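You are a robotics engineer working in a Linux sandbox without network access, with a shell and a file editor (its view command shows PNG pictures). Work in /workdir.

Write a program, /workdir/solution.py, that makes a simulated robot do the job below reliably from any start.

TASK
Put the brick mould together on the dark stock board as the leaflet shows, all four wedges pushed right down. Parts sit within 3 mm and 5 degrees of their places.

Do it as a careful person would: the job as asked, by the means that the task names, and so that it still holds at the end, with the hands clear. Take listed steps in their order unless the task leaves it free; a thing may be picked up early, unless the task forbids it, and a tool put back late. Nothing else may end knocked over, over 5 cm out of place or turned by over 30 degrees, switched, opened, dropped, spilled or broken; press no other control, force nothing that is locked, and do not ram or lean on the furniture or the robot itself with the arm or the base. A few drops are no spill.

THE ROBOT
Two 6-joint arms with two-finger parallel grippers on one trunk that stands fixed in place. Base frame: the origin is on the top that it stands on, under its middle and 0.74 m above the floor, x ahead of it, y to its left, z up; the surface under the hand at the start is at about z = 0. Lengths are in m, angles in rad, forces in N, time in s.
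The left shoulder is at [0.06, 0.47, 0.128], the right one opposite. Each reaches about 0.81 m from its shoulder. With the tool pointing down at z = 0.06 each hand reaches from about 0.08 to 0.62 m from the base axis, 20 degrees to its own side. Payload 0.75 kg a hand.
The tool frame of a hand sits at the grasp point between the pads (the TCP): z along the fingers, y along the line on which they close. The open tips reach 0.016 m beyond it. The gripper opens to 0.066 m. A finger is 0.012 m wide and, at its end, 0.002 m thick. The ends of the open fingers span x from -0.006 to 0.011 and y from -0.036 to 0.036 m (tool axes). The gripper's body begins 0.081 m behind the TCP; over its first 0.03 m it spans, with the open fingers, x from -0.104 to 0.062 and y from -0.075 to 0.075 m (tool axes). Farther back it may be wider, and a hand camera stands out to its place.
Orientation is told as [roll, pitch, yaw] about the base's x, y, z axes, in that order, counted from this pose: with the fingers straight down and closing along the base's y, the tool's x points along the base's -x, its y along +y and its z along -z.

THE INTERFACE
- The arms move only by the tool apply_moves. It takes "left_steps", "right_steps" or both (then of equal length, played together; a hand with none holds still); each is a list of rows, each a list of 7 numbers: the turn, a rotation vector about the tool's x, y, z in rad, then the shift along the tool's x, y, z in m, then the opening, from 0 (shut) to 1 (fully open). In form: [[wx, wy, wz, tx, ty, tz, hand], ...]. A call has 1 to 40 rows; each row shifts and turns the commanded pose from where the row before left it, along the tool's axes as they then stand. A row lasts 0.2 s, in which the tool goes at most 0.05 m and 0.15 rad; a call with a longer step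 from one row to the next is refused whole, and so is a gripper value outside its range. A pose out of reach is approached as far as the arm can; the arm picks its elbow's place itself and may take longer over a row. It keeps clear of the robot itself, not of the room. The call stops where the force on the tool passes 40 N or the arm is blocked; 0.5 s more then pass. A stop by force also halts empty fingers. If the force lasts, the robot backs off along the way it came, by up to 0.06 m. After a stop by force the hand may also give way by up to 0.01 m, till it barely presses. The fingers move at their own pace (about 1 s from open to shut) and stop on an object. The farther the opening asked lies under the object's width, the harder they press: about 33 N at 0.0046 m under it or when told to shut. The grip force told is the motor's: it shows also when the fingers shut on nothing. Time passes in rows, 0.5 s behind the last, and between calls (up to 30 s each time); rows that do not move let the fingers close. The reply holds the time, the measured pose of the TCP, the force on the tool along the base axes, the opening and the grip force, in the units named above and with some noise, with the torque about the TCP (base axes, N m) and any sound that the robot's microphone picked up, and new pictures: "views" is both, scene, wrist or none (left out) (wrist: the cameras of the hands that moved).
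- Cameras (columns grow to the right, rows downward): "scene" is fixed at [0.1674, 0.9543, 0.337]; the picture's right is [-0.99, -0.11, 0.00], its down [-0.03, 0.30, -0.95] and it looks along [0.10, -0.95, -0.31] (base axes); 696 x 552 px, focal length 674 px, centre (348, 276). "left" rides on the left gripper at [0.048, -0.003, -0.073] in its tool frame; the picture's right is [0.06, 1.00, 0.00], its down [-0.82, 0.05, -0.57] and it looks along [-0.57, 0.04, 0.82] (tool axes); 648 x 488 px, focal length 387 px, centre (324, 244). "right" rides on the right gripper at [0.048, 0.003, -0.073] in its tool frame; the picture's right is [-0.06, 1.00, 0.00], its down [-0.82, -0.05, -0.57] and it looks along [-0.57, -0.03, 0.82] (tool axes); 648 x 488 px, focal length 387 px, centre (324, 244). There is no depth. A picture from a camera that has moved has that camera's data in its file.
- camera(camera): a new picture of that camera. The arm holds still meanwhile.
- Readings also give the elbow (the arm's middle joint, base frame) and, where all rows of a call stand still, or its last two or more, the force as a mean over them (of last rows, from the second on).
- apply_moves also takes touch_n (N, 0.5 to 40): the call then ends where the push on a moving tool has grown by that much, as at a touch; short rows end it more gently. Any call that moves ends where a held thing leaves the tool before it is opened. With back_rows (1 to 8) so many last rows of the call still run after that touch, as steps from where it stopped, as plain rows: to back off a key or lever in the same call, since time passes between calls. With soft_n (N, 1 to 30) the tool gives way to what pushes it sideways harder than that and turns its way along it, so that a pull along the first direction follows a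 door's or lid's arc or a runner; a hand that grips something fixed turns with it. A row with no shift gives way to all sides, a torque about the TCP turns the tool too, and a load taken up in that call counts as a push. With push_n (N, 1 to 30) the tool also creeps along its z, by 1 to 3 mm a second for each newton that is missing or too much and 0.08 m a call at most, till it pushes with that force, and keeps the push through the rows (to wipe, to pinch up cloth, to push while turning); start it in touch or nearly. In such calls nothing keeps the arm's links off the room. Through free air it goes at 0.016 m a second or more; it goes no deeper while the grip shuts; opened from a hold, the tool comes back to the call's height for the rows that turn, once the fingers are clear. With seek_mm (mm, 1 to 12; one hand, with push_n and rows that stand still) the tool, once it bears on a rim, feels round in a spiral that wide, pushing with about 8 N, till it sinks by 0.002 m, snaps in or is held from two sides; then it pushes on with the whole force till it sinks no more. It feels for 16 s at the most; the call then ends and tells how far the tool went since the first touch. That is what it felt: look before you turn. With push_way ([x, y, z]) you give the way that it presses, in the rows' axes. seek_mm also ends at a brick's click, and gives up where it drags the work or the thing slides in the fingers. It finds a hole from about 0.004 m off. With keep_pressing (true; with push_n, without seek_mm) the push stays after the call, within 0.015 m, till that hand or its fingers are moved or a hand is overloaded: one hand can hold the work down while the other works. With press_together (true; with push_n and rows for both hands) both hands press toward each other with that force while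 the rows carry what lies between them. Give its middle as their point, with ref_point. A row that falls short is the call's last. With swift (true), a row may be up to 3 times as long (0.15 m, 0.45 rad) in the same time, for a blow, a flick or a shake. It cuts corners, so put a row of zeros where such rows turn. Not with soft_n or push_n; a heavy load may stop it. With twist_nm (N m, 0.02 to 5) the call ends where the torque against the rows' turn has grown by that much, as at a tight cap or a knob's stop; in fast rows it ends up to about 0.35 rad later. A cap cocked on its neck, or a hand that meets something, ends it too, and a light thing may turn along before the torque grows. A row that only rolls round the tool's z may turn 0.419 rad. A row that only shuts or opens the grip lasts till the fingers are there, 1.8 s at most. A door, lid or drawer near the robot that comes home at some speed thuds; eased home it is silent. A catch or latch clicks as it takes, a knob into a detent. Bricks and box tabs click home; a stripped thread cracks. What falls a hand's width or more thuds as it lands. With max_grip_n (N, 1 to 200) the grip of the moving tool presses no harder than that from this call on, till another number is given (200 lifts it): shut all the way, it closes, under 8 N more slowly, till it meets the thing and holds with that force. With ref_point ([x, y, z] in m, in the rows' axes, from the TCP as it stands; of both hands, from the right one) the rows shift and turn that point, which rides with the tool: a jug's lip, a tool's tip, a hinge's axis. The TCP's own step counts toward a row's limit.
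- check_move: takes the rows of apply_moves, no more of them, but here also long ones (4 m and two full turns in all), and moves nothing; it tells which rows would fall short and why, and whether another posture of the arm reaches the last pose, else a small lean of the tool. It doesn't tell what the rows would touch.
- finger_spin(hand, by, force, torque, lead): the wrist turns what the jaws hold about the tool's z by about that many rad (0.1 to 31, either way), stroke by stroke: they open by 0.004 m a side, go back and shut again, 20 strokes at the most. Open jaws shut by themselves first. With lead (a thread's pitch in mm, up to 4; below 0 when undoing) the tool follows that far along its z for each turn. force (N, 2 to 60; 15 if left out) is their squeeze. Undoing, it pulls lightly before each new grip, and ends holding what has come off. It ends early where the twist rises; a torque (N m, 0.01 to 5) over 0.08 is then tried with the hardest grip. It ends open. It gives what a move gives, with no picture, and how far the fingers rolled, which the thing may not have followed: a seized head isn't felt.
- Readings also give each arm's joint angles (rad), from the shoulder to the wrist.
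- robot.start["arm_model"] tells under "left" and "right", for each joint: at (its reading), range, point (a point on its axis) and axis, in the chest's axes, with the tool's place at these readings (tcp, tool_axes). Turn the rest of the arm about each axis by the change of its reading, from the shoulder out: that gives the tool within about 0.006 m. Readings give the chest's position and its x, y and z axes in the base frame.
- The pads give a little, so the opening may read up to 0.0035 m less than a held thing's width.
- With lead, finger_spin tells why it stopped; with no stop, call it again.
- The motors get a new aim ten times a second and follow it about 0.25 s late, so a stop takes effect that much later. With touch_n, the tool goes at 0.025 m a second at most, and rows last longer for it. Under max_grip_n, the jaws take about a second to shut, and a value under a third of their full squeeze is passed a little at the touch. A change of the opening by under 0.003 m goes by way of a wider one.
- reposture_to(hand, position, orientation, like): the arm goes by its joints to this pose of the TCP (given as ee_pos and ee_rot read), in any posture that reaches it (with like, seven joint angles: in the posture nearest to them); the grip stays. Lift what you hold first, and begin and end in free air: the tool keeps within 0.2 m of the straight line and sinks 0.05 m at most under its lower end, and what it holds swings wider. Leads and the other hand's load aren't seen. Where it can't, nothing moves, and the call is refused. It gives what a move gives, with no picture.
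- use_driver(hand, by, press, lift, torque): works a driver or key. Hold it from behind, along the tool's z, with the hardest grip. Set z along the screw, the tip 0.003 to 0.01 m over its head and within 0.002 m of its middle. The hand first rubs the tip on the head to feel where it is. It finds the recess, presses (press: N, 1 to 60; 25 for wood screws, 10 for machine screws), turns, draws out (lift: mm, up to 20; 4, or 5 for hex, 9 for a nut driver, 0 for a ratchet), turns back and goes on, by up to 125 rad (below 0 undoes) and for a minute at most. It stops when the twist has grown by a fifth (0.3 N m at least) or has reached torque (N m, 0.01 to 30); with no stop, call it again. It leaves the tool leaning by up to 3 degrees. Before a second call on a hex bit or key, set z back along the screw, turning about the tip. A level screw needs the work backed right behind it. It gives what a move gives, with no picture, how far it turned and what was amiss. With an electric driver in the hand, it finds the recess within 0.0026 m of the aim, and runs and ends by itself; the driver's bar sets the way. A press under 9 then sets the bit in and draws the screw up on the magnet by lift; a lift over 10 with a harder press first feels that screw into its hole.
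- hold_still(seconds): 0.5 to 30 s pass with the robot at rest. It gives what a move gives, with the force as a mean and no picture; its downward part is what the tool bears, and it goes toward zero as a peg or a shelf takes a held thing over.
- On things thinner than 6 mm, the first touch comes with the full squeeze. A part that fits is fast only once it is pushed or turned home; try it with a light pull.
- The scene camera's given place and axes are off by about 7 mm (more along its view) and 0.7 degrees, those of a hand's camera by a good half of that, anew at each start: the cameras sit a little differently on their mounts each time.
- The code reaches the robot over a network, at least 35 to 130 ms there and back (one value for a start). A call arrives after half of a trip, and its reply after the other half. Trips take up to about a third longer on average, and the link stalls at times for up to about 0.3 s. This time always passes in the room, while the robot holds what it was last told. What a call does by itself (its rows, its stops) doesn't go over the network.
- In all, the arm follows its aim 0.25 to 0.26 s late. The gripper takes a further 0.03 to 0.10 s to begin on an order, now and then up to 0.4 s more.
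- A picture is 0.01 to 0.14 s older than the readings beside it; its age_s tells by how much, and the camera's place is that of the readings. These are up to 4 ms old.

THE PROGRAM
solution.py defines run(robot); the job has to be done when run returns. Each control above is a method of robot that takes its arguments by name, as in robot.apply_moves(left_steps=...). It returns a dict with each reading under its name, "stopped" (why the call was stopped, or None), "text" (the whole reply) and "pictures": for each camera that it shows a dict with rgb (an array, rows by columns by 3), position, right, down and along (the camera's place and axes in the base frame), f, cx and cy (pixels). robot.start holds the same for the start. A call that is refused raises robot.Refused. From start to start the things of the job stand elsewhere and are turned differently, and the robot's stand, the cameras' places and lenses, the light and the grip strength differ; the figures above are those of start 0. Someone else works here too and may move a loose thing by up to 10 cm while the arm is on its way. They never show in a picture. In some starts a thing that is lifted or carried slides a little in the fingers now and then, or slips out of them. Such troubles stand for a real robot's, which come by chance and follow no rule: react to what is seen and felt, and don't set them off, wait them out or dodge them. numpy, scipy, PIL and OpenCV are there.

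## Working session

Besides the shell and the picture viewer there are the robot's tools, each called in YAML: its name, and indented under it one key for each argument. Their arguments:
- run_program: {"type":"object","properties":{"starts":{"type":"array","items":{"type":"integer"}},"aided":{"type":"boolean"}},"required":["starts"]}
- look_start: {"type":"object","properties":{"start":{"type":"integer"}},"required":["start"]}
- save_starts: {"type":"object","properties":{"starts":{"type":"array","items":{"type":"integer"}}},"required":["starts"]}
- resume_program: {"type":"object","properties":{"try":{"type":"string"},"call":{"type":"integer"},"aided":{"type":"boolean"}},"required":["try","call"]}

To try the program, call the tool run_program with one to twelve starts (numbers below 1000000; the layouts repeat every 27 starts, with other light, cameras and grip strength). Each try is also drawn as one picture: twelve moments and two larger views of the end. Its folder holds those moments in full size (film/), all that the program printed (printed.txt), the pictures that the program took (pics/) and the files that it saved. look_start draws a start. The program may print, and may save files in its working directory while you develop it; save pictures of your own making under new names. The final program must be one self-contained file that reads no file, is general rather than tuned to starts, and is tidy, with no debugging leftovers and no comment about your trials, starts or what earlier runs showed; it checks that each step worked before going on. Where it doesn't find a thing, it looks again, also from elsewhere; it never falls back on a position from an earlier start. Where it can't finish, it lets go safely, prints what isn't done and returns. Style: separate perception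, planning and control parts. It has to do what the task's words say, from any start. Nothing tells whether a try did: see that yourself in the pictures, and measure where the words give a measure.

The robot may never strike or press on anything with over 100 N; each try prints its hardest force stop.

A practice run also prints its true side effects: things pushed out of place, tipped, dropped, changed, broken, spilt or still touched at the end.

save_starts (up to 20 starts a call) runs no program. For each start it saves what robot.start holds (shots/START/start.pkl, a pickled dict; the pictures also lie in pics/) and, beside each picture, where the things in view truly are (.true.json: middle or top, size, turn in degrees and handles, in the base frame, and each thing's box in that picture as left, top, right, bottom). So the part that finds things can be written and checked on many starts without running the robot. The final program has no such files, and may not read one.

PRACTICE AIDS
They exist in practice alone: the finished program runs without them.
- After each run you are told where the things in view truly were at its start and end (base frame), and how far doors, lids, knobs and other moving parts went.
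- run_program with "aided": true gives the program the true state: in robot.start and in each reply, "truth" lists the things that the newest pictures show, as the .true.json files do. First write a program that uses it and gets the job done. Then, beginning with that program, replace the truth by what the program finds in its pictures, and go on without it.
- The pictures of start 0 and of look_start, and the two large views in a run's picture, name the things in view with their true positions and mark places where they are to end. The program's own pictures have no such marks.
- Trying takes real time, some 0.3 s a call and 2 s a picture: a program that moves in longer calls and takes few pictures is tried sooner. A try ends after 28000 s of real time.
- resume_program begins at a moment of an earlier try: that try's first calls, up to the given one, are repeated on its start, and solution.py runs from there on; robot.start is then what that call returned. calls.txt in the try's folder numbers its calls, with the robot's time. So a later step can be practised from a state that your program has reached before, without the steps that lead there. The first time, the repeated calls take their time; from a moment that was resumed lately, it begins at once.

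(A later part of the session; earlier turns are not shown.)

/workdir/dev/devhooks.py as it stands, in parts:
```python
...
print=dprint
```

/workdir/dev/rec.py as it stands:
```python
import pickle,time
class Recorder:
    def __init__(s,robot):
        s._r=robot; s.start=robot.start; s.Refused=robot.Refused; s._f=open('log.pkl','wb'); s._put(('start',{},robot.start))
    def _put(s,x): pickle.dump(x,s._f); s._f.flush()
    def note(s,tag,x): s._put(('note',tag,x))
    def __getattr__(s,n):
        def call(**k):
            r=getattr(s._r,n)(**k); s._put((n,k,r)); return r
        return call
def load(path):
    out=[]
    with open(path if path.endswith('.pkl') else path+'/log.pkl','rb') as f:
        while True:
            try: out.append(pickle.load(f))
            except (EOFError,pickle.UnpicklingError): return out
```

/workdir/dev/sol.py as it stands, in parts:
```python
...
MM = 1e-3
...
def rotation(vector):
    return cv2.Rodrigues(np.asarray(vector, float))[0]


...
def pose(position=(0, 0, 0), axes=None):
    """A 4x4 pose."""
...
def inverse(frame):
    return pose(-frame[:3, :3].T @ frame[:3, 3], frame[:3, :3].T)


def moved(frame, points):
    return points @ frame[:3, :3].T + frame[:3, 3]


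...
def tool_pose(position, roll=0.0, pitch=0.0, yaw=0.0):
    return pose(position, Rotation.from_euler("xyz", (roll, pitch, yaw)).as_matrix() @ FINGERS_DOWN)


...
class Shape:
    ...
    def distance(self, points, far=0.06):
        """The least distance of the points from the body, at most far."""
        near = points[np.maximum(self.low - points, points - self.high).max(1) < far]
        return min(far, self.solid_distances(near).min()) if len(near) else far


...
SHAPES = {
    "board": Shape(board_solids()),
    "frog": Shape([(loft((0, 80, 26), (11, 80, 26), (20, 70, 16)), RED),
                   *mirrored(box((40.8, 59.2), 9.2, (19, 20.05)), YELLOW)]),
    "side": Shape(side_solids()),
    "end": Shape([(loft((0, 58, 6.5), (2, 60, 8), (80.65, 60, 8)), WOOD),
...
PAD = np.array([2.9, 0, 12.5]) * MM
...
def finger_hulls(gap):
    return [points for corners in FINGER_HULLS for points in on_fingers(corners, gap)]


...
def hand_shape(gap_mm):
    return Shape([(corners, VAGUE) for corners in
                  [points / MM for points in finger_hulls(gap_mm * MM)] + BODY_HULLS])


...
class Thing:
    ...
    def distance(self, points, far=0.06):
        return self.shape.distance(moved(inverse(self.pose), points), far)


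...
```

View /workdir/runs/031_start205/film.png

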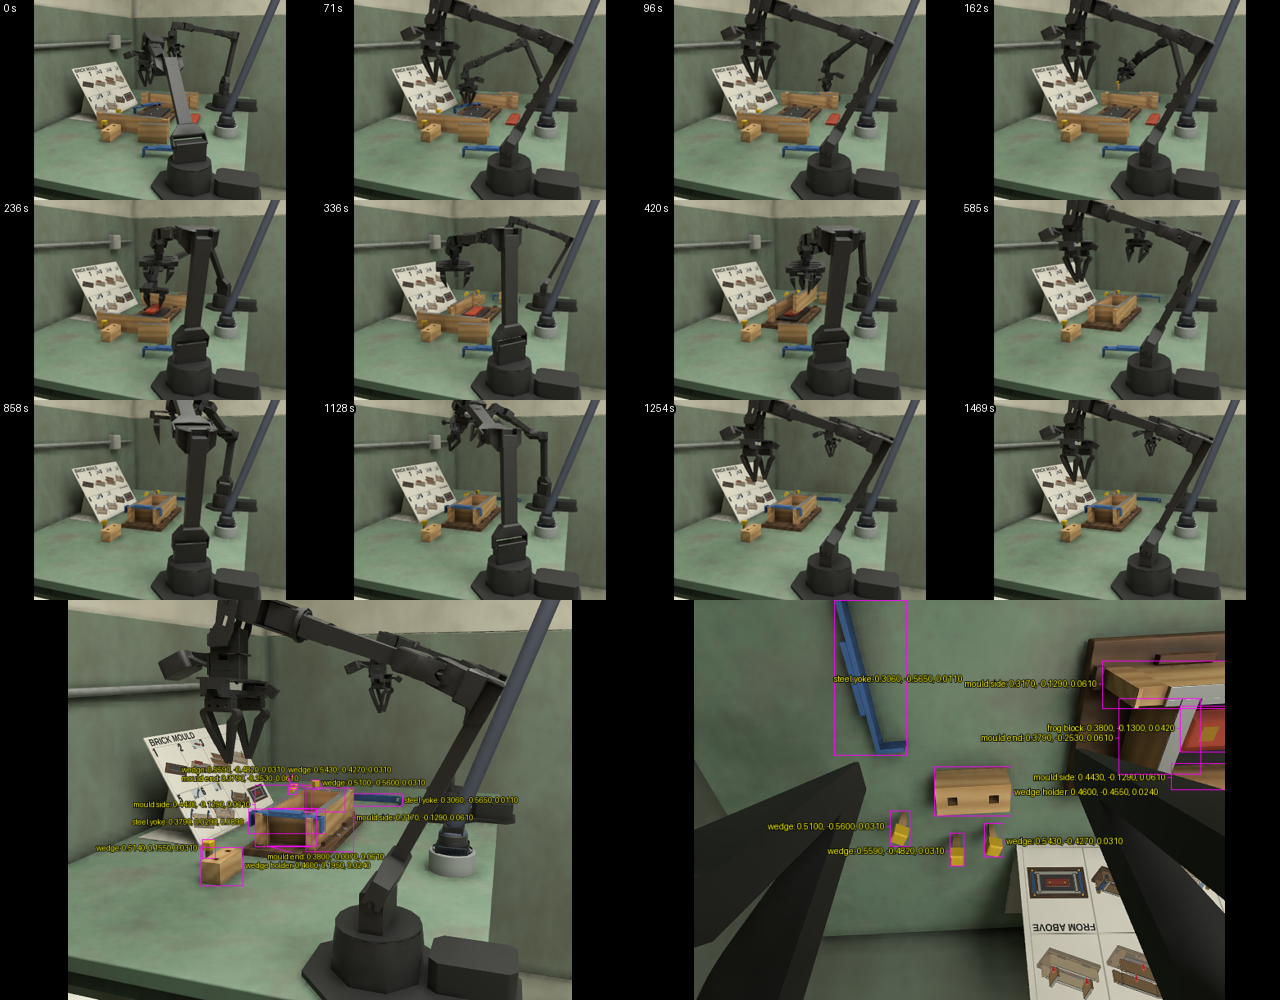

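```bash
cd /workdir; ls runs/031_start205; ls runs/031_start205/pics | wc -l; grep -n "left the tool" runs/031_start205/calls.txt; sed -n 1,3p runs/031_start205/calls.txt | cut -c1-300; cat tools/tr.py
```

```text
calls.txt
film
film.png
pics
printed.txt
solution.py
598
1 3.8 s apply_moves
2 7.1 s apply_moves
3 10.6 s apply_moves
"""tr.py RUN first last kinds : dev log between calls, with truth"""
import sys,re; sys.path.insert(0,'/workdir/dev')
from rec import load
import numpy as np
d='/workdir/runs/'+sys.argv[1]; a,b=int(sys.argv[2]),int(sys.argv[3]); kinds=sys.argv[4].split(',')
L=[x for x in load(d) if x[0]!='note']; n=0
for line in open(d+'/dev.txt'):
    m=re.search(r'#(\d+)|call (\d+)',line)
    if m: n=int(m.group(1) or m.group(2))
    if a<=n<=b:
        line=re.sub(r' slop \[[^]]*\]','',line.rstrip()); line=re.sub(r' +',' ',line)
        if line.startswith((' align',' cand',' grasp')) and len(sys.argv)<6: continue
        if m and m.group(1): line+='  T '+' '.join(f"{t['name'].split()[-1][0]}({t['centre'][0]*1e3:.0f},{t['centre'][1]*1e3:.0f},{t['centre'][2]*1e3:.0f},{t['yaw']:.0f},t{t['tilt']})" for t in L[n][2].get('truth',[]) if t['name'].split()[-1] in kinds and abs(t['centre'][0]-.36)<.15 and (t['centre'][2]>.055 or len(sys.argv)>5))
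        print(line[:230])
```

```bash
cd /workdir; awk '$2>500 && $2<640' runs/031_start205/calls.txt | tr '\n' ';' | sed 's/ s apply_moves//g'; echo; ls runs/031_start205/pics | grep png | tr '\n' ' ' | cut -c1-2400; cat dev/devhooks.py
```

```text
174 501.0;175 502.2;176 504.4;177 506.9;178 507.6;179 512.0;180 519.5;181 520.3;182 522.2;183 523.0;184 524.9;185 526.1;186 527.3;187 528.9;188 531.7;189 532.5;190 536.4;191 540.0;192 540.8;193 542.9;194 543.6;195 549.3;196 554.3;197 556.1;198 557.4;199 558.1;200 560.3;201 561.9;202 563.7;203 565.5;204 567.1;205 568.3;206 569.5;207 571.7;208 573.9;209 574.7;210 585.0;211 589.4;212 590.2;213 592.1;214 592.9;215 594.8;216 596.0;217 597.2;218 598.8;219 601.6;220 602.7;221 604.3;222 605.9;223 608.4;224 612.4;225 615.1;226 618.5;227 621.0;228 624.4;229 627.3;230 631.9;231 636.7;
000_left.png 000_right.png 000_scene.png 001_left.png 001_right.png 002_left.png 002_right.png 004_left.png 004_right.png 005_left.png 005_right.png 007_left.png 007_right.png 008_left.png 008_right.png 010_left.png 010_right.png 015_right.png 017_right.png 025_right.png 028_right.png 041_right.png 045_right.png 047_right.png 054_right.png 057_right.png 069_right.png 072_right.png 074_right.png 081_right.png 084_left.png 084_right.png 087_left.png 087_right.png 099_left.png 099_right.png 102_right.png 105_right.png 111_right.png 115_left.png 115_right.png 117_left.png 117_right.png 129_left.png 129_right.png 133_left.png 135_left.png 142_left.png 144_left.png 154_left.png 158_right.png 160_right.png 166_right.png 169_left.png 169_right.png 172_left.png 172_right.png 183_left.png 183_right.png 186_right.png 188_right.png 195_right.png 197_right.png 199_right.png 202_right.png 213_right.png 216_left.png 219_left.png 225_left.png 228_left.png 228_right.png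 230_left.png 230_right.png 236_left.png 236_right.png 246_left.png 246_right.png 250_right.png 252_right.png 258_right.png 262_left.png 262_right.png 263_left.png 263_right.png 264_left.png 264_right.png 266_left.png 266_right.png 267_left.png 267_right.png 268_left.png 268_right.png 269_left.png 269_right.png 273_left.png 275_left.png 281_left.png 285_left.png 285_right.png 287_left.png 287_right.png 298_left.png 298_right.png 302_left.png 302_right.png 303_left.png 303_right.png 304_left.png 304_right.png 305_left.png 305_right.png 306_left.png 306_right.png 307_left.png 307_right.png 308_left.png 308_right.png 310_left.png 310_right.png 312_left.png 312_right.png 313_left.png 313_right.png 314_left.png 314_right.png 315_left.png 315_right.png 316_left.png 316_right.png 317_left.png 317_right.png 319_left.png 319_right.png 321_left.png 321_right.png 322_left.png 322_right.png 323_left.png 323_right.png 324_left.png 324_right.png 325_left.png 325_right.png 326_left.png 326_right.png 328_left.png 328_right.png 330_left.png 330_right.png 331_left.png 331_right.png 332_left.png 332_right.png 333_left.png 333_right.png 334_left.png 334_right.png 335_left.png 335_right.png 337_left.png 337_right.png 339_left.png 339_right.png 340_left.png 340_right.png 341_left.png 341_right.png 342_left.png 342_right.png 343_left.png 343_right.png 344_left.png 344_right.png 346_left.png 346_right.png 348_left.png 348_right.png 3
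import numpy as np,cv2,pickle,os,time as _t
from rec import Recorder
np.set_printoptions(precision=3,suppress=True,linewidth=200)
G=None; last={}; N=[0,0]; OUT='.'; DRAW=True
def g():
    if G is not None: return G
    import sol; return vars(sol)
class Spy(Recorder):
    def __getattr__(s,n):
        f=Recorder.__getattr__(s,n)
        def call(**k):
            r=f(**k); N[0]+=1; last.update({a:b for a,b in r.items() if a!='pictures'})
            if r.get('stopped'): print('   STOP',N[0],r['stopped'])
            return r
        return call
class Replay:
    class Refused(Exception): pass
    def __init__(s,log): s.log=[x for x in log if x[0]!='note']; s.start=s.log[0][2]; s.i=0
    def __getattr__(s,n):
        def call(**k):
            s.i+=1
            if s.i>=len(s.log): raise SystemExit('log ends')
            r=s.log[s.i][2]; N[0]+=1; last.update({a:b for a,b in r.items() if a!='pictures'})
            if r.get('stopped'): print('   STOP',N[0],r['stopped'])
            return r
        return call
def wrap(robot):
    N[:]=0,0; last.clear()
    return robot if isinstance(robot,Replay) else Spy(robot)
def time(): return f"{last.get('t',0):.0f} call {N[0]} cpu {_t.process_time():.0f}"
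def force(arm): return np.array(last[arm.hand+'_ft_force'])
def draw(v,things,sc=1,wanted=None):
    im=np.clip(v.rgb[:,:,::-1]*np.where(v.hidden[...,None],.6,1),0,255).astype(np.uint8)
    im=cv2.resize(im,None,fx=sc,fy=sc,interpolation=cv2.INTER_CUBIC if sc>1 else cv2.INTER_AREA).copy()
    if things:
        e=g()['Edges'](v,things,wanted or things); off,w=e.search(3)
        for u,o,ww in zip(e.pixels,off,w):
            cv2.circle(im,tuple(((u+.5)*sc*4-2).round().astype(int)),3,(0,255,0) if ww>.1 and abs(o)<1.2 else (0,255,255) if ww>.1 else (255,0,255),-1,cv2.LINE_AA,2)
    return im
def surveyed(job,views):
    S=g(); sc=job.scene
    print('survey',time(),{k:sc.missing(k) for k in S['STOCK'] if sc.missing(k)},'leaflet',[t.pose[:2,3] for t in sc.leaflets],'board',sc.board.pose[:2,3])
    print('  ',' '.join(f"{t.kind}({t.centre[0]:.3f},{t.centre[1]:.3f},{t.centre[2]:.3f})" for t in sc.loose))
    if DRAW:
        ims=[draw(v,sc.things,.6) for v in views]; ims+=[ims[0]*0]*(-len(ims)%4)
        cv2.imwrite(f'{OUT}/v{N[0]:03d}_survey.jpg',np.vstack([np.hstack(ims[i:i+4]) for i in range(0,len(ims),4)]))
def saw(job,tag,arm,views,thing,before):
    if not isinstance(views,list): views=[views]
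    S=g(); d=S['difference'](before,thing.pose)*1e3; view=views[0]; shares=[S['support']([v],job.scene.things,thing)[0] for v in views]
    print(f"   {tag} #{N[0]} {'/'.join(f'{s:.2f}' for s in shares)} moved {d.round(1)} slop {np.concatenate([v.slop*1e3 for v in views]).round(1)}"+(f" grip {(S['difference'](S['inverse'](arm.grip)@S['pose'](S['PAD']),S['inverse'](thing.pose)@view.tool@S['pose'](S['PAD']))*1e3).round(1)}" if tag=='held' else ''))
    if DRAW:
        im=np.hstack([draw(v,job.scene.things) for v in views]); cv2.putText(im,f'{N[0]} {tag} {thing.kind} {shares[0]:.2f}',(5,478),0,.7,(255,255,255),2); cv2.imwrite(f'{OUT}/v{N[0]:03d}_{tag}.jpg',im)
def planned(p):
    S=g(); print(f"{p.thing.kind} {p.arm.hand} from {p.thing.centre.round(3)} to {p.place or p.goal[:3,3]} lean {np.degrees(np.pi-S['tilt_of'](p.grip)):.0f} cost {p.cost:.1f} t {time()}")
def make(name): return object.__new__(g()[name])
def maketuple(name,vals): return g()[name](*vals)
def shape(key): return g()['SHAPES'][key]
def nothing(): return None
class P(pickle.Pickler):
    def reducer_override(s,o):
        S=g(); c=type(o); n=c.__name__
        if isinstance(o,(Spy,Replay)): return nothing,()
        if n=='Shape': return shape,([k for k,v in S['SHAPES'].items() if v is o][0],)
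        if S.get(n) is c and n not in ('Rotation',):
            if isinstance(o,tuple): return maketuple,(n,tuple(o))
            return make,(n,),o.__dict__
        return NotImplemented
def checkpoint(job):
    with open(f'{OUT}/ck{N[0]:03d}.pkl','wb') as f: P(f).dump((N[0],job))
def restore(path,robot=None):
    n,job=pickle.load(open(path,'rb')); N[0]=n; job.rig.robot=robot; return job
def run(robot):
    robot=wrap(robot); S=g()
    if robot.start.get('t',0)>1 and os.path.exists('/workdir/dev/resume.py'):
        ns=dict(S,robot=robot,restore=lambda p:restore('/workdir/runs/'+p,robot),print=print); exec(open('/workdir/dev/resume.py').read(),ns)
    else: S['Job'](robot).run()
    print('end',time())
import builtins
LOUD=False
def dprint(*a):
    s=' '.join(map(str,a))
    if LOUD: builtins.print(s); return
    with open(f'{OUT}/dev.txt','a') as f: f.write(s+'\n')
    if s.startswith(('Not done','Done','Setback')): builtins.print(s,f'[{N[0]}]')
print=dprint
```

```bash
cd /workdir; cat > tools/mont.py <<'EOF'
import sys,cv2,numpy as np,json
d='/workdir/runs/'+sys.argv[1]+'/pics/'; ims=[]
for n in sys.argv[2:]:
    im=cv2.resize(cv2.imread(d+n+'.png'),(432,325),interpolation=cv2.INTER_AREA); cv2.putText(im,n,(5,318),0,.6,(255,255,255),2); ims.append(im)
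ims+=[ims[0]*0]*(-len(ims)%3)
cv2.imwrite('/workdir/out/m.png',np.vstack([np.hstack(ims[i:i+3]) for i in range(0,len(ims),3)]))
EOF
python3 tools/mont.py 031_start205 015_right 017_right 025_right 028_right 041_right 250_right 252_right 258_right 262_right; cat runs/031_start205/pics/258_right.json; awk '$2>640 && $2<800' runs/031_start205/calls.txt | tr '\n' ';' | sed 's/ s apply_moves//g'
```

```text
{"position": [0.2984, -0.5559, 0.232], "right": [0.0726, 0.9964, -0.044], "down": [0.9614, -0.0581, 0.2691], "along": [0.2656, -0.0618, -0.9621], "f": 386.9, "cx": 324.0, "cy": 244.0, "age_s": 0.028}232 665.8;233 666.5;234 668.3;235 669.1;236 670.8;237 672.0;238 673.1;239 674.8;240 677.5;241 678.4;242 687.1;243 690.6;244 694.3;245 695.1;246 697.4;247 698.2;248 703.7;249 708.7;250 713.7;251 718.7;252 720.7;253 725.4;254 726.5;255 727.9;256 730.3;257 731.1;258 735.5;259 743.3;260 747.1;261 750.4;262 753.6;263 757.3;264 761.5;265 763.8;266 769.0;267 774.6;
```

View /workdir/out/m.png

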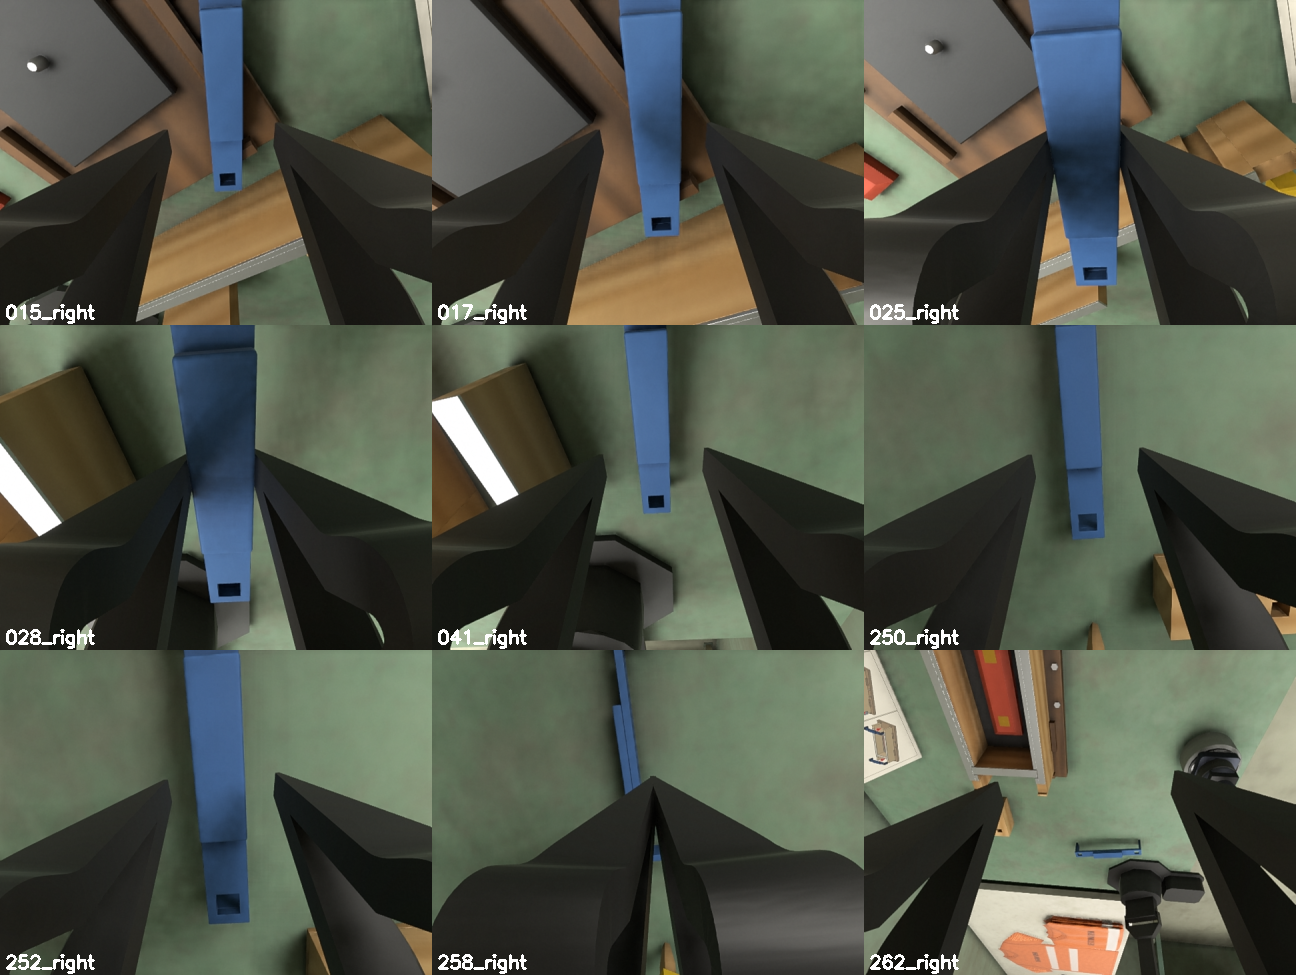

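```bash
cd /workdir; for d in runs/*; do if [ -f $d/dev.txt ]; then grep -H -B3 "STOP.*left the tool" $d/dev.txt | grep -E "STOP|^[^ ]*dev.txt-(frog|side|end|yoke|wedge)" | cut -c1-150; elif grep -q "left the tool" $d/printed.txt 2>/dev/null; then grep -H "left the tool" $d/printed.txt | cut -c1-130; fi; done; ls runs | wc -l; ls runs | tr '\n' ' '
```

```text
runs/020_start75/dev.txt:   STOP 269 stopped in row 6 (right hand): the held thing left the tool; the commanded pose is now the measured one
runs/022_start30/dev.txt:   STOP 202 stopped in row 8 (left hand): the held thing left the tool; the commanded pose is now the measured one
runs/023_start75/dev.txt:   STOP 220 stopped in row 8 (left hand): the held thing left the tool; the commanded pose is now the measured one
runs/024_start58/printed.txt:Setback: stopped in row 8 (left hand): the held thing left the tool; the commanded pose is now the me
runs/026_start105/dev.txt:   STOP 129 stopped in row 8 (right hand): the held thing left the tool; the commanded pose is now the measured one
runs/026_start81/dev.txt:   STOP 40 stopped in row 9 (left hand): the held thing left the tool; the commanded pose is now the measured one
runs/026_start89/dev.txt:   STOP 66 stopped in row 8 (left hand): the held thing left the tool; the commanded pose is now the measured one
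runs/026_start95/dev.txt:   STOP 178 stopped in row 8 (right hand): the held thing left the tool; the commanded pose is now the measured one
runs/027_start131/dev.txt:   STOP 176 stopped in row 8 (right hand): the held thing left the tool; the commanded pose is now the measured one
runs/031_start203/printed.txt:Setback: stopped in row 10 (right hand): the held thing left the tool; the commanded pose is now the
runs/031_start205/printed.txt:Setback: stopped in row 1 (right hand): the held thing left the tool; the commanded pose is now the 
96
002_start1 004_start4 005_start4 006_start4 007_start4 008_start4 009_start0 009_start1 009_start2 009_start3 010_start0 010_start10 010_start14 010_start16 010_start2 010_start20 010_start21 010_start24 010_start3 010_start5 010_start7 010_start9 011_start12 011_start15 012_start18 012_start22 013_start1 014_start1 015_start1 016_start1 016_start28 017_start28 018_start1 019_start27 019_start29 019_start35 019_start37 019_start41 019_start43 019_start47 019_start48 020_start42 020_start43 020_start44 020_start46 020_start53 020_start56 020_start64 020_start75 021_start30 021_start32 021_start34 021_start38 021_start46 021_start56 021_start74 021_start75 022_start30 022_start75 023_start32 023_start34 023_start47 023_start56 023_start57 023_start75 024_start58 024_start60 025_start75 026_start100 026_start105 026_start81 026_start89 026_start91 026_start92 026_start95 026_start96 026_start97 026_start98 027_start109 027_start117 027_start120 027_start121 027_start126 027_start130 027_start131 027_start133 027_start134 028_start0 029_start0 030_start117 031_start200 031_start201 031_start202 031_start203 031_start204 031_start205 
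```

```bash
cd /workdir; cat dev/rec.py; cat out/resume_example.py; cat tools/stats.py; cat tools/t_drop.py; ls out | head -80; du -sh runs; df -h . | tail -1; nproc
```

```text
import pickle,time
class Recorder:
    def __init__(s,robot):
        s._r=robot; s.start=robot.start; s.Refused=robot.Refused; s._f=open('log.pkl','wb'); s._put(('start',{},robot.start))
    def _put(s,x): pickle.dump(x,s._f); s._f.flush()
    def note(s,tag,x): s._put(('note',tag,x))
    def __getattr__(s,n):
        def call(**k):
            r=getattr(s._r,n)(**k); s._put((n,k,r)); return r
        return call
def load(path):
    out=[]
    with open(path if path.endswith('.pkl') else path+'/log.pkl','rb') as f:
        while True:
            try: out.append(pickle.load(f))
            except (EOFError,pickle.UnpicklingError): return out
job=restore('023_start75/ck214.pkl'); job.scene.lost=[]
for arm in job.arms:
    arm.note(robot.start)
    if arm.held: arm.aim=read_tool(robot.start,arm.hand); arm.bias[:]=0
job.stale=True; job.transfer=NO_TRANSFER
job.recover(); job.run()
import re,glob,sys,collections
C=collections.defaultdict(list)
for d in sorted(sum((glob.glob(f'/workdir/runs/{p}_*') for p in sys.argv[1:]),[])):
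    txt=open(d+'/dev.txt').read()
    for blk in re.split(r'\n(?=(?:frog|side|end|yoke|wedge) (?:left|right) from)',txt)[1:]:
        kind=blk.split()[0]; n=blk.count('align 0')
        if "to ('" in blk.split('\n')[0]:
            C[kind].append((d.split('start')[1],n,blk.count('wiggled'),'Setback' in blk))
for k,v in C.items():
    print(k,len(v),'retries',[(s,n) for s,n,w,b in v if n>1],'wiggled',sum(w>0 for s,n,w,b in v),'setbacks',[s for s,n,w,b in v if b])
"""t_drop.py RUN ckheld cksurvey : re-run a survey after a drop"""
import sys,os,time; sys.path.insert(0,'/workdir/dev')
import sol,devhooks as DEV,numpy as np
from rec import load
DEV.LOUD=True; DEV.OUT='/workdir/out/replay'; os.makedirs(DEV.OUT,exist_ok=True)
d='/workdir/runs/'+sys.argv[1]; log=load(d); R=DEV.Replay(log)
a=DEV.restore(f'{d}/ck{int(sys.argv[2]):03d}.pkl'); held=[x.held for x in a.arms if x.held][0]
job=DEV.restore(f'{d}/ck{int(sys.argv[3]):03d}.pkl',R); R.i=int(sys.argv[3]); job.scene.lost=[held]; print(held.kind,held.centre)
t=time.time(); job.survey(); print(time.time()-t, job.scene.left_to_do)
print([(t['name'],t['centre'],t['yaw'],t['tilt']) for t in R.log[R.i-1][2]['truth'] if held.kind in t['name']])
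print(job.scene.board.pose[:3,3]); p=sol.plan_next(job.scene,job.arms,job.scene.left_to_do[0]); DEV.planned(p) if p.arm else print('none')
a.png
bias.pkl
boards.pkl
c1.txt
c2.txt
cams.pkl
e0.txt
e1.txt
err.pkl
fallback_024.py
final_031.py
fing.pkl
fing2.pkl
layouts.png
m.png
moves.pkl
mv0.txt
mv1.txt
p0.txt
p1.py
p1.txt
p2.txt
poses4.pkl
probe.py
reg
replay
resume_example.py
scene0.png
scene1.png
scene2.png
src_021
src_024
src_026
src_030
stage1_0.pkl
stage1_10.pkl
stage1_14.pkl
stage1_16.pkl
stage1_2.pkl
stage1_20.pkl
stage1_21.pkl
stage1_24.pkl
stage1_3.pkl
stage1_5.pkl
stage1_7.pkl
stage1_9.pkl
stage2_0.pkl
stage2_10.pkl
stage2_14.pkl
stage2_16.pkl
stage2_2.pkl
stage2_20.pkl
stage2_21.pkl
stage2_24.pkl
stage2_3.pkl
stage2_5.pkl
stage2_7.pkl
stage2_9.pkl
state.pkl
sv
12G	runs
/dev/vda        252G   17G   65G  21% /
2
```

```bash
cd /workdir; cat > /tmp/s.py <<'EOF'
import sys,re; sys.path.insert(0,'/workdir/dev')
from rec import load
import numpy as np
for r in '020_start75 022_start30 023_start75 026_start105 026_start81 026_start89 026_start95 027_start131'.split():
    d='/workdir/runs/'+r; txt=open(d+'/dev.txt').read().split('\n')
    i=[k for k,l in enumerate(txt) if 'STOP' in l and 'left the tool' in l][0]; n=int(txt[i].split()[1])
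    j=max(k for k in range(i) if re.match('(frog|side|end|yoke|wedge) ',txt[k])); kind=txt[j].split()[0]; hand=txt[j].split()[1]
    L=[x for x in load(d) if x[0]!='note']
    # the call that closed
    c=max(k for k in range(n) if L[k][2][hand+'_grip_force']<5)+1
    print(r,txt[j][:60],'| closed call',c,'t',L[c][2]['t'],'z',L[c][2][hand+'_ee_pos'][2],'| stop call',n,'rows',len(L[n][1][hand+'_steps']),'t',L[n][2]['t'],'z',L[n][2][hand+'_ee_pos'][2], L[n][2]['text'].count('thud'))
    for k in range(n,min(n+14,len(L))):
        t=[(np.round(t['centre'],3).tolist(),t['tilt']) for t in L[k][2].get('truth',[]) if kind in t['name'] and 'holder' not in t['name']]
        if t: print('    ',k,t); break
EOF
python3 /tmp/s.py; python3 - <<'EOF'
import json,glob
f=sorted(glob.glob('/workdir/shots/*/pics/*scene.true.json'))[0]
print(open(f).read()[:1500])
EOF
```

```text
020_start75 yoke right from [ 0.373 -0.287  0.092] to ('yoke', 1) lean 1 | closed call 268 t 710.2 z 0.1164 | stop call 269 rows 6 t 712.4 z 0.1681 0
     269 [([0.388, 0.03, 0.081], 7), ([0.376, -0.294, 0.085], 15)]
022_start30 yoke left from [0.286 0.457 0.021] to ('yoke', 0) lean 0 cos | closed call 201 t 528.0 z 0.0482 | stop call 202 rows 11 t 530.1 z 0.1069 0
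     202 [([0.284, 0.452, 0.022], 0), ([0.173, -0.327, 0.022], 0)]
023_start75 yoke left from [0.228 0.339 0.021] to ('yoke', 0) lean 20 co | closed call 209 t 614.6 z 0.0432 | stop call 220 rows 22 t 652.2 z 0.1371 0
     220 [([0.378, 0.024, 0.091], 14), ([0.378, -0.288, 0.089], 0)]
026_start105 end right from [ 0.265 -0.285  0.041] to ('end', 1) lean 10  | closed call 128 t 345.4 z 0.0741 | stop call 129 rows 11 t 347.6 z 0.1358 0
     129 [([0.381, 0.143, 0.061], 0), ([0.265, -0.283, 0.041], 0)]
026_start81 side left from [0.4   0.188 0.041] to ('side', 1) lean 10 co | closed call 39 t 132.0 z 0.0714 | stop call 40 rows 11 t 134.3 z 0.1435 0
     40 [([0.403, 0.187, 0.041], 0), ([0.406, -0.266, 0.041], 0)]
026_start89 side left from [0.401 0.258 0.041] to ('side', 0) lean 30 co | closed call 65 t 201.7 z 0.0762 | stop call 66 rows 11 t 203.8 z 0.14 0
     66 [([0.4, 0.263, 0.041], 0), ([0.316, 0.021, 0.061], 0)]
026_start95 yoke right from [ 0.56  -0.455  0.021] to ('yoke', 1) lean 2 | closed call 177 t 479.6 z 0.0431 | stop call 178 rows 11 t 481.7 z 0.1137 0
     178 [([0.329, 0.129, 0.089], 0), ([0.561, -0.453, 0.022], 0)]
027_start131 yoke right from [ 0.236 -0.273  0.021] to ('yoke', 1) lean 2 | closed call 175 t 521.2 z 0.0445 | stop call 176 rows 11 t 523.4 z 0.1046 0
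     176 [([0.27, 0.509, 0.022], 0), ([0.232, -0.269, 0.022], 0)]
{"time_s": 0.0, "things": [{"name": "frog block", "centre": [0.162, -0.053, 0.01], "size": [0.16, 0.052, 0.02], "yaw": -122.0, "tilt": 0, "foot_top_z": [0.0, 0.02], "box": [374, 268, 458, 306]}, {"name": "mould side", "centre": [0.401, 0.188, 0.041], "size": [0.35, 0.018, 0.082], "yaw": 2.0, "tilt": 0, "foot_top_z": [0.0, 0.082], "box": [81, 279, 364, 351]}, {"name": "mould end", "centre": [0.218, 0.269, 0.041], "size": [0.016, 0.12, 0.082], "yaw": -64.0, "tilt": 0, "foot_top_z": [0.0, 0.082], "box": [309, 304, 417, 391]}, {"name": "steel yoke", "centre": [0.313, 0.415, 0.022], "size": [0.023, 0.183, 0.043], "yaw": 20.0, "tilt": 0, "foot_top_z": [0.0, 0.043], "box": [228, 369, 274, 507]}, {"name": "wedge", "centre": [0.414, 0.438, 0.031], "size": [0.02, 0.02, 0.062], "yaw": -81.0, "tilt": 0, "foot_top_z": [0.0, 0.062], "box": [114, 387, 144, 454]}, {"name": "wedge", "centre": [0.569, 0.248, 0.031], "size": [0.02, 0.02, 0.062], "yaw": -145.0, "tilt": 0, "foot_top_z": [0.0, 0.062], "box": [61, 308, 83, 360]}, {"name": "mould side", "centre": [0.406, -0.266, 0.041], "size": [0.35, 0.018, 0.082], "yaw": 175.0, "tilt": 0, "foot_top_z": [0.0, 0.082], "box": [199, 205, 382, 257]}, {"name": "mould end", "centre": [0.196, -0.21, 0.041], "size": [0.016, 0.12, 0.082], "yaw": -97.0, "tilt": 0, "foot_top_z": [0.0, 0.082], "box": [366, 216, 435, 266]}, {"name": "steel yoke", "centre": [0.249, -0.453, 0.022], "size": [0.023, 0.183, 0.043], "yaw": -148.0, "tilt": 0, "foot_top_z": [0.0, 0.043
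```

```bash
cd /workdir; export OMP_NUM_THREADS=1 OPENBLAS_NUM_THREADS=1; cat > /tmp/g.py <<'EOF'
import sys; sys.path.insert(0,'/workdir/dev')
from sol import *
np.set_printoptions(precision=1,suppress=True,linewidth=200)
L=pose((0,36.75*MM,11.5*MM),rotation((np.pi/2,0,0)))
S=SHAPES['yoke']; pts=np.vstack([S.edge_points,S.corners]); plate=pts[(pts[:,2]>0.030)&(np.abs(pts[:,0])<0.0855)]
for py,pz in ((3,12),(2,12),(2,10),(4,11),(0,10),(3,14)):
  print('pad at y,z',py,pz)
  for turn in (1,-1):
    out=[]
    for lean in range(20,65,5):
        p=moved(L,np.array((88.75,py,pz))*MM)
        tool=tool_pose(p,pitch=np.radians(-lean*turn),yaw=turn*np.pi/2)@pose(-PAD)
        grip=inverse(tool)@L
        assert tool[1,2]>0
        d=min(hand_shape(g).distance(moved(grip,plate)) for g in (6,14,24))
        tips=moved(inverse(grip),np.vstack(finger_hulls(0.006)))
        body=moved(inverse(grip),hand_shape(66).corners)
        out.append(f'{lean}:{d*1e3:.1f}/z{body[:,2].min()*1e3:.0f}/y{body[:,1].min()*1e3+11.5:.0f}')
    print('  ',turn,' '.join(out))
EOF
python3 /tmp/g.py; grep -n "\.width\|\.opening\|holds(\|dragged" src/m*.py
```

```text
pad at y,z 3 12
   1 20:5.7/z-71/y8 25:4.2/z-56/y8 30:2.6/z-41/y8 35:1.0/z-26/y8 40:-0.7/z-10/y8 45:-1.4/z3/y8 50:-2.0/z6/y6 55:-2.7/z6/y-3 60:-3.4/z6/y-12
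   -1 20:1.6/z-31/y9 25:0.8/z-23/y9 30:-0.1/z-14/y9 35:-1.0/z-5/y8 40:-1.7/z3/y8 45:-2.7/z5/y5 50:-3.1/z5/y-8 55:-3.5/z5/y-24 60:-3.9/z5/y-39
pad at y,z 2 12
   1 20:5.2/z-71/y7 25:3.6/z-56/y7 30:2.0/z-41/y7 35:0.2/z-26/y7 40:-0.9/z-10/y7 45:-1.5/z3/y7 50:-2.2/z6/y5 55:-3.0/z6/y-4 60:-3.6/z6/y-13
   -1 20:1.2/z-31/y8 25:0.4/z-23/y8 30:-0.5/z-14/y8 35:-1.0/z-5/y7 40:-2.4/z3/y7 45:-2.5/z5/y4 50:-3.5/z5/y-9 55:-3.8/z5/y-25 60:-3.9/z5/y-40
pad at y,z 2 10
   1 20:6.9/z-73/y7 25:5.2/z-58/y7 30:3.5/z-43/y7 35:1.6/z-28/y7 40:-0.3/z-12/y7 45:-1.3/z1/y7 50:-2.0/z4/y5 55:-2.7/z4/y-4 60:-3.5/z4/y-13
   -1 20:1.8/z-33/y8 25:0.9/z-25/y8 30:0.0/z-16/y8 35:-0.8/z-7/y7 40:-1.7/z1/y7 45:-2.4/z3/y4 50:-3.1/z3/y-9 55:-3.7/z3/y-25 60:-4.2/z3/y-40
pad at y,z 4 11
   1 20:7.1/z-72/y9 25:5.6/z-57/y9 30:4.0/z-42/y9 35:2.4/z-27/y9 40:0.7/z-11/y9 45:-0.8/z2/y9 50:-1.3/z5/y7 55:-2.1/z5/y-2 60:-2.9/z5/y-11
   -1 20:2.3/z-32/y10 25:1.5/z-24/y10 30:0.8/z-15/y10 35:-0.1/z-6/y9 40:-0.9/z2/y9 45:-2.1/z4/y6 50:-2.4/z4/y-7 55:-3.2/z4/y-23 60:-3.8/z4/y-38
pad at y,z 0 10
   1 20:5.9/z-73/y5 25:4.0/z-58/y5 30:2.1/z-43/y5 35:0.2/z-28/y5 40:-0.9/z-12/y5 45:-1.9/z1/y5 50:-2.8/z4/y3 55:-3.7/z4/y-6 60:-4.0/z4/y-15
   -1 20:1.2/z-33/y6 25:0.3/z-25/y6 30:-0.8/z-16/y6 35:-1.5/z-7/y5 40:-2.4/z1/y5 45:-3.0/z3/y2 50:-3.7/z3/y-11 55:-4.2/z3/y-27 60:-4.3/z3/y-42
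pad at y,z 3 14
   1 20:4.0/z-69/y8 25:2.6/z-54/y8 30:1.1/z-39/y8 35:-0.3/z-24/y8 40:-0.8/z-8/y8 45:-1.6/z5/y8 50:-2.3/z8/y6 55:-3.0/z8/y-3 60:-3.2/z8/y-12
   -1 20:0.6/z-29/y9 25:-0.0/z-21/y9 30:-0.8/z-12/y9 35:-1.2/z-3/y8 40:-2.4/z5/y8 45:-2.5/z7/y5 50:-3.4/z7/y-8 55:-3.6/z7/y-24 60:-3.8/z7/y-39
src/m4_plan.py:128:def holds(arms, kind, offset=0):
src/m4_plan.py:163:                      PARTS[thing.kind].opening, obstacles)
src/m4_plan.py:181:        cost = visit_cost(scene, arm, tool, part.hover, part.width + RELEASE, obstacles)
src/m4_plan.py:196:# The place is one of the mould's, or None if the thing is only to be set down at the goal or dragged there.
src/m4_plan.py:197:Transfer = collections.namedtuple("Transfer", "cost arm thing grip goal place dragged", defaults=[None] * 6)
src/m4_plan.py:205:    for cost, arm, grip in holds(arms, thing.kind):
src/m4_plan.py:250:        later, thing, holds(arms, thing.kind), later.without(thing)) == np.inf
src/m4_plan.py:291:                     for cost, arm, grip in holds(arms, thing.kind) if cost < AWKWARD), key=cost_of)
src/m4_plan.py:294:             for cost, arm, grip in holds(arms, thing.kind)]
src/m4_plan.py:317:             for offset in (end, -end) if end > 0 for cost, arm, grip in holds(arms, thing.kind, offset)]
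src/m4_plan.py:320:        if easy_to_take(scene, way[-1], holds(arms, thing.kind), others) < EASY:
src/m4_plan.py:323:                    return Transfer(cost, arm, thing, grip, way[-1].pose, dragged=True)
src/m4_plan.py:346:    return plan_route(scene, arm, *ends, part.width, scene.without(thing), (thing.shape, grip)) is not None
src/m4_plan.py:353:        if not transfer.arm or transfer.dragged or can_carry(scene, transfer):
src/m5_control.py:41:        self.gap, self.opening = start[f"{hand}_finger_gap"], FULL_GAP
src/m5_control.py:92:        return [*step[3:].tolist(), *step[:3].tolist(), round(min(1.0, self.opening / FULL_GAP), 4)]
src/m5_control.py:191:        arm.opening = opening
src/m6_job.py:32:            arm.opening = FULL_GAP
src/m6_job.py:56:        corners = plan_route(self.scene, arm, arm.q, goal, max(arm.gap, arm.opening), obstacles, arm.load)
src/m6_job.py:79:            arm.opening = FULL_GAP
src/m6_job.py:114:        arm.opening = part.opening
src/m6_job.py:126:        if not -5 * MM < arm.gap - part.width < 2 * MM:
src/m6_job.py:192:        self.rig.set_fingers(arm, min(FULL_GAP, PARTS[thing.kind].width + RELEASE))
src/m6_job.py:266:            if arm.held and arm.gap < PARTS[arm.held.kind].width - 6 * MM:
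src/m6_job.py:269:            if not arm.held and not arm.opening:
src/m6_job.py:284:        _, arm, thing, grip, goal, place, dragged = self.transfer = plan_next(self.scene, self.arms, kind)
src/m6_job.py:289:        if dragged:
```

```bash
cd /workdir; export OMP_NUM_THREADS=1 OPENBLAS_NUM_THREADS=1; cat src/m1b_parts.py; sed -n 112,135p src/m4_plan.py; sed -n 252,360p src/m4_plan.py
```

```text
Part = collections.namedtuple("Part", "count symmetry width opening grip_height entry hover press heft")

# In the leaflet's order. The entry is how far above its seat a part first meets what guides it,
# the hover how far above its seat it arrives, and the press how far below it the hand aims.
# The heft is the share by which it adds to the arm's sag.
PARTS = {
    "frog": Part(1, 2, 52 * MM, 66 * MM, 6.5 * MM, 11 * MM, 40 * MM, 4 * MM, 0.2),
    "side": Part(2, 1, 18 * MM, 36 * MM, 64 * MM, 12 * MM, 55 * MM, 4 * MM, 0.33),
    "end": Part(2, 2, 16 * MM, 34 * MM, 65 * MM, 82 * MM, 100 * MM, 4 * MM, 0.08),
    "yoke": Part(2, 2, 23 * MM, 40 * MM, 33 * MM, 5 * MM, 55 * MM, 4 * MM, 0.28),
    "wedge": Part(4, 4, 20 * MM, 38 * MM, 51.5 * MM, 42 * MM, 60 * MM, 7 * MM, 0),
}


def design_places(kind):
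    """The places of all the parts of a kind, in the board's frame."""
    places = {"frog": [(0, 0, 32, 90)],
              "side": [(63.5 * x, 0, 20, 90 * x) for x in (1, -1)],
              "end": [(0, 123 * y, 20, 0) for y in (1, -1)],
              "yoke": [(0, 158.5 * y, 67, 0) for y in (1, -1)],
              "wedge": [(79.5 * x, 158.5 * y, 61, 0) for y in (1, -1) for x in (1, -1)]}
    return [flat_pose(x * MM, y * MM, z * MM, np.radians(yaw)) for x, y, z, yaw in places[kind]]




@functools.cache
def grips(kind, offset):
    """The ways to hold a part so far from its middle: its pose in the tool's axes, and the hand's lean."""
    part, options = PARTS[kind], []
    for lean in np.radians([k for k in range(-80, 81, 5) if k % 10 == 0 or 20 < abs(k) < 50]):
        for turn in np.arange(0, 2 * np.pi, np.pi / max(2, part.symmetry) * 2):
            height = part.grip_height + 3 * MM * abs(np.sin(lean)) * (kind == "frog")
            grip = pose(PAD) @ inverse(tool_pose((offset, 0, height), pitch=lean, yaw=turn))
            outline = moved(grip, SHAPES[kind].outline)
            if hand_shape(FULL_GAP / MM).solid_distances(outline)[:, -len(BODY_HULLS):].min() > 4 * MM:
                options.append((grip, abs(lean)))
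    return options


def holds(arms, kind, offset=0):
    """Each arm and grip for a kind of part, as (cost, arm, grip), the likeliest first."""
    return sorted(((4 * lean ** 2 + sum(failed is grip for failed in arm.failed_grips), arm, grip)
                   for grip, lean in grips(kind, offset) for arm in arms), key=cost_of)


def between_pads(measured, planned):
    """A grip as the closing pads leave it: of its departure from the plan, the part in their plane."""

def free_spots(scene, thing):
    """Poses in which a thing could rest on the table, well clear of all else, the nearest first.

    The middle of the table is kept free for as long as a side may have to change hands there.
    """
    rest, others = nearest_rest(thing), scene.without(thing)
    reserved = 0.26 * bool(thing.kind != "side" and scene.free_places("side"))
    grid = [np.array((x, y)) for x in np.arange(0.15, 0.56, 0.04) for y in np.arange(-0.6, 0.61, 0.04)
            if abs(y) >= reserved]
    for x, y in sorted(grid, key=lambda spot: np.linalg.norm(spot - thing.centre[:2])):
        if min(other.distance(np.array([(x, y, 0.01)])) for other in others) > 0.05:
            for yaw in np.radians(np.arange(0, 360, 30)):
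                spot = Thing(thing.kind, flat_pose(x, y, 0, yaw) @ rest)
                if min(other.distance(spot.outline) for other in others) > 0.04:
                    yield spot


def plan_set_down(scene, arm, thing, grip, onward=None):
    """The cost and the pose of a spot to set a thing down on, where an onward hold can take it."""
    later, roll = scene.foreseen(thing.kind), arm.calibration.joints(thing.pose @ inverse(grip))[5]

    def cost_at(spot):
        cost = (pick_cost(scene, arm, spot, grip, scene.without(thing))
                + 0.05 * (arm.calibration.joints(spot.pose @ inverse(grip))[5] - roll) ** 2)
        if onward is None or cost == np.inf:
            return cost
        return cost + easy_to_take(later, spot, onward, later.without(thing))

    options = ((cost_at(spot), spot.pose) for spot in free_spots(scene, thing))
    feasible = (option for option in options if cost_of(option) < np.inf)
    return min(itertools.islice(feasible, 12), key=cost_of, default=(np.inf, None))


def plan_relay(scene, arms, thing):
    """A transfer to a spot on the table from which the thing can be taken to a free place."""
    later = scene.foreseen(thing.kind)
    onward = sorted(((cost + min(cost_of(best_seat(later, arm, place, grip, later.without(*later.loose)))
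                                 for place in later.free_places(thing.kind)), arm, grip)
                     for cost, arm, grip in holds(arms, thing.kind) if cost < AWKWARD), key=cost_of)
    takes = [(pick_cost(scene, arm, thing, grip, scene.without(thing))
              + cost / 4 + 3 * (np.pi - tilt_of(thing.pose @ inverse(grip))) ** 2, arm, grip)
             for cost, arm, grip in holds(arms, thing.kind)]
    for cost, arm, grip in sorted((take for take in takes if cost_of(take) < np.inf), key=cost_of)[:4]:
        extra, spot = plan_set_down(scene, arm, thing, grip, onward)
        if extra < np.inf:
            return Transfer(cost + extra, arm, thing, grip, spot)
    return NO_TRANSFER


def free_slides(scene, thing):
    """Straight ways along which a thing can slide over the table into the open, the shortest first."""
    others = scene.without(thing)
    for length, heading in itertools.product((0.04, 0.08, 0.12), np.radians(np.arange(0, 360, 30))):
        shift = rotation(UP * heading) @ (length, 0, 0)
        way = [Thing(thing.kind, shifted(thing.pose, share * shift)) for share in np.linspace(0, 1, 9)]
        gaps = [min(other.distance(spot.outline) for other in others) for spot in way]
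        if min(gaps) > min(gaps[0] - MM, 8 * MM) and gaps[-1] > 0.015:
            yield way


def plan_drag(scene, arms, thing):
    """A transfer that takes a long part by its end and drags it to where it is easy to take."""
    end, others = thing.shape.high[0] - 22 * MM, scene.without(thing)
    takes = [(cost + pick_cost(scene, arm, thing, grip, others), arm, grip)
             for offset in (end, -end) if end > 0 for cost, arm, grip in holds(arms, thing.kind, offset)]
    takes = sorted((take for take in takes if cost_of(take) < np.inf), key=cost_of)[:4]
    for way in free_slides(scene, thing) if takes else ():
        if easy_to_take(scene, way[-1], holds(arms, thing.kind), others) < EASY:
            for cost, arm, grip in takes:
                if all(pick_cost(scene, arm, spot, grip, others) < np.inf for spot in way[2::2]):
                    return Transfer(cost, arm, thing, grip, way[-1].pose, dragged=True)
    return NO_TRANSFER


def candidate_transfers(scene, arms, kind):
    """What might be moved next: what is in the way, a part of this kind, or what hinders that."""
    others = [thing for thing in scene.loose if thing.kind in PARTS and thing.kind != kind]
    yield from (plan_relay(scene, arms, thing) for thing in others if in_the_way(scene, arms, thing))
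    direct = plan_transfer(scene, arms, kind)
    if direct.cost > EASY:
        relays = (plan_relay(scene, arms, thing) for thing in scene.loose_ones(kind))
        yield from (relay for relay in relays if relay.cost + 1 < direct.cost)
    yield direct
    hindrances = (thing for thing in others if plan_transfer(scene, arms, kind, thing).arm)
    yield from (plan_relay(scene, arms, thing) for thing in hindrances)
    yield from (plan_drag(scene, arms, thing) for thing in scene.loose_ones(kind))


def can_carry(scene, transfer):
    _, arm, thing, grip, goal, _, _ = transfer
    part = PARTS[thing.kind]
    ends = [arm.calibration.joints(raised(frame @ inverse(grip), height))
            for frame, height in ((thing.pose, lift_height(thing)), (goal, part.hover))]
    return plan_route(scene, arm, *ends, part.width, scene.without(thing), (thing.shape, grip)) is not None


def plan_next(scene, arms, kind):
    """The next transfer. A grip with which the thing cannot be carried is counted as failed."""
    for _ in range(8):
        transfer = next((each for each in candidate_transfers(scene, arms, kind) if each.arm), NO_TRANSFER)
        if not transfer.arm or transfer.dragged or can_carry(scene, transfer):
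            break
        print("   cannot carry", transfer.arm.hand, transfer.cost)  #DEV
        transfer.arm.failed_grips += [transfer.grip] * 3
    return transfer
```

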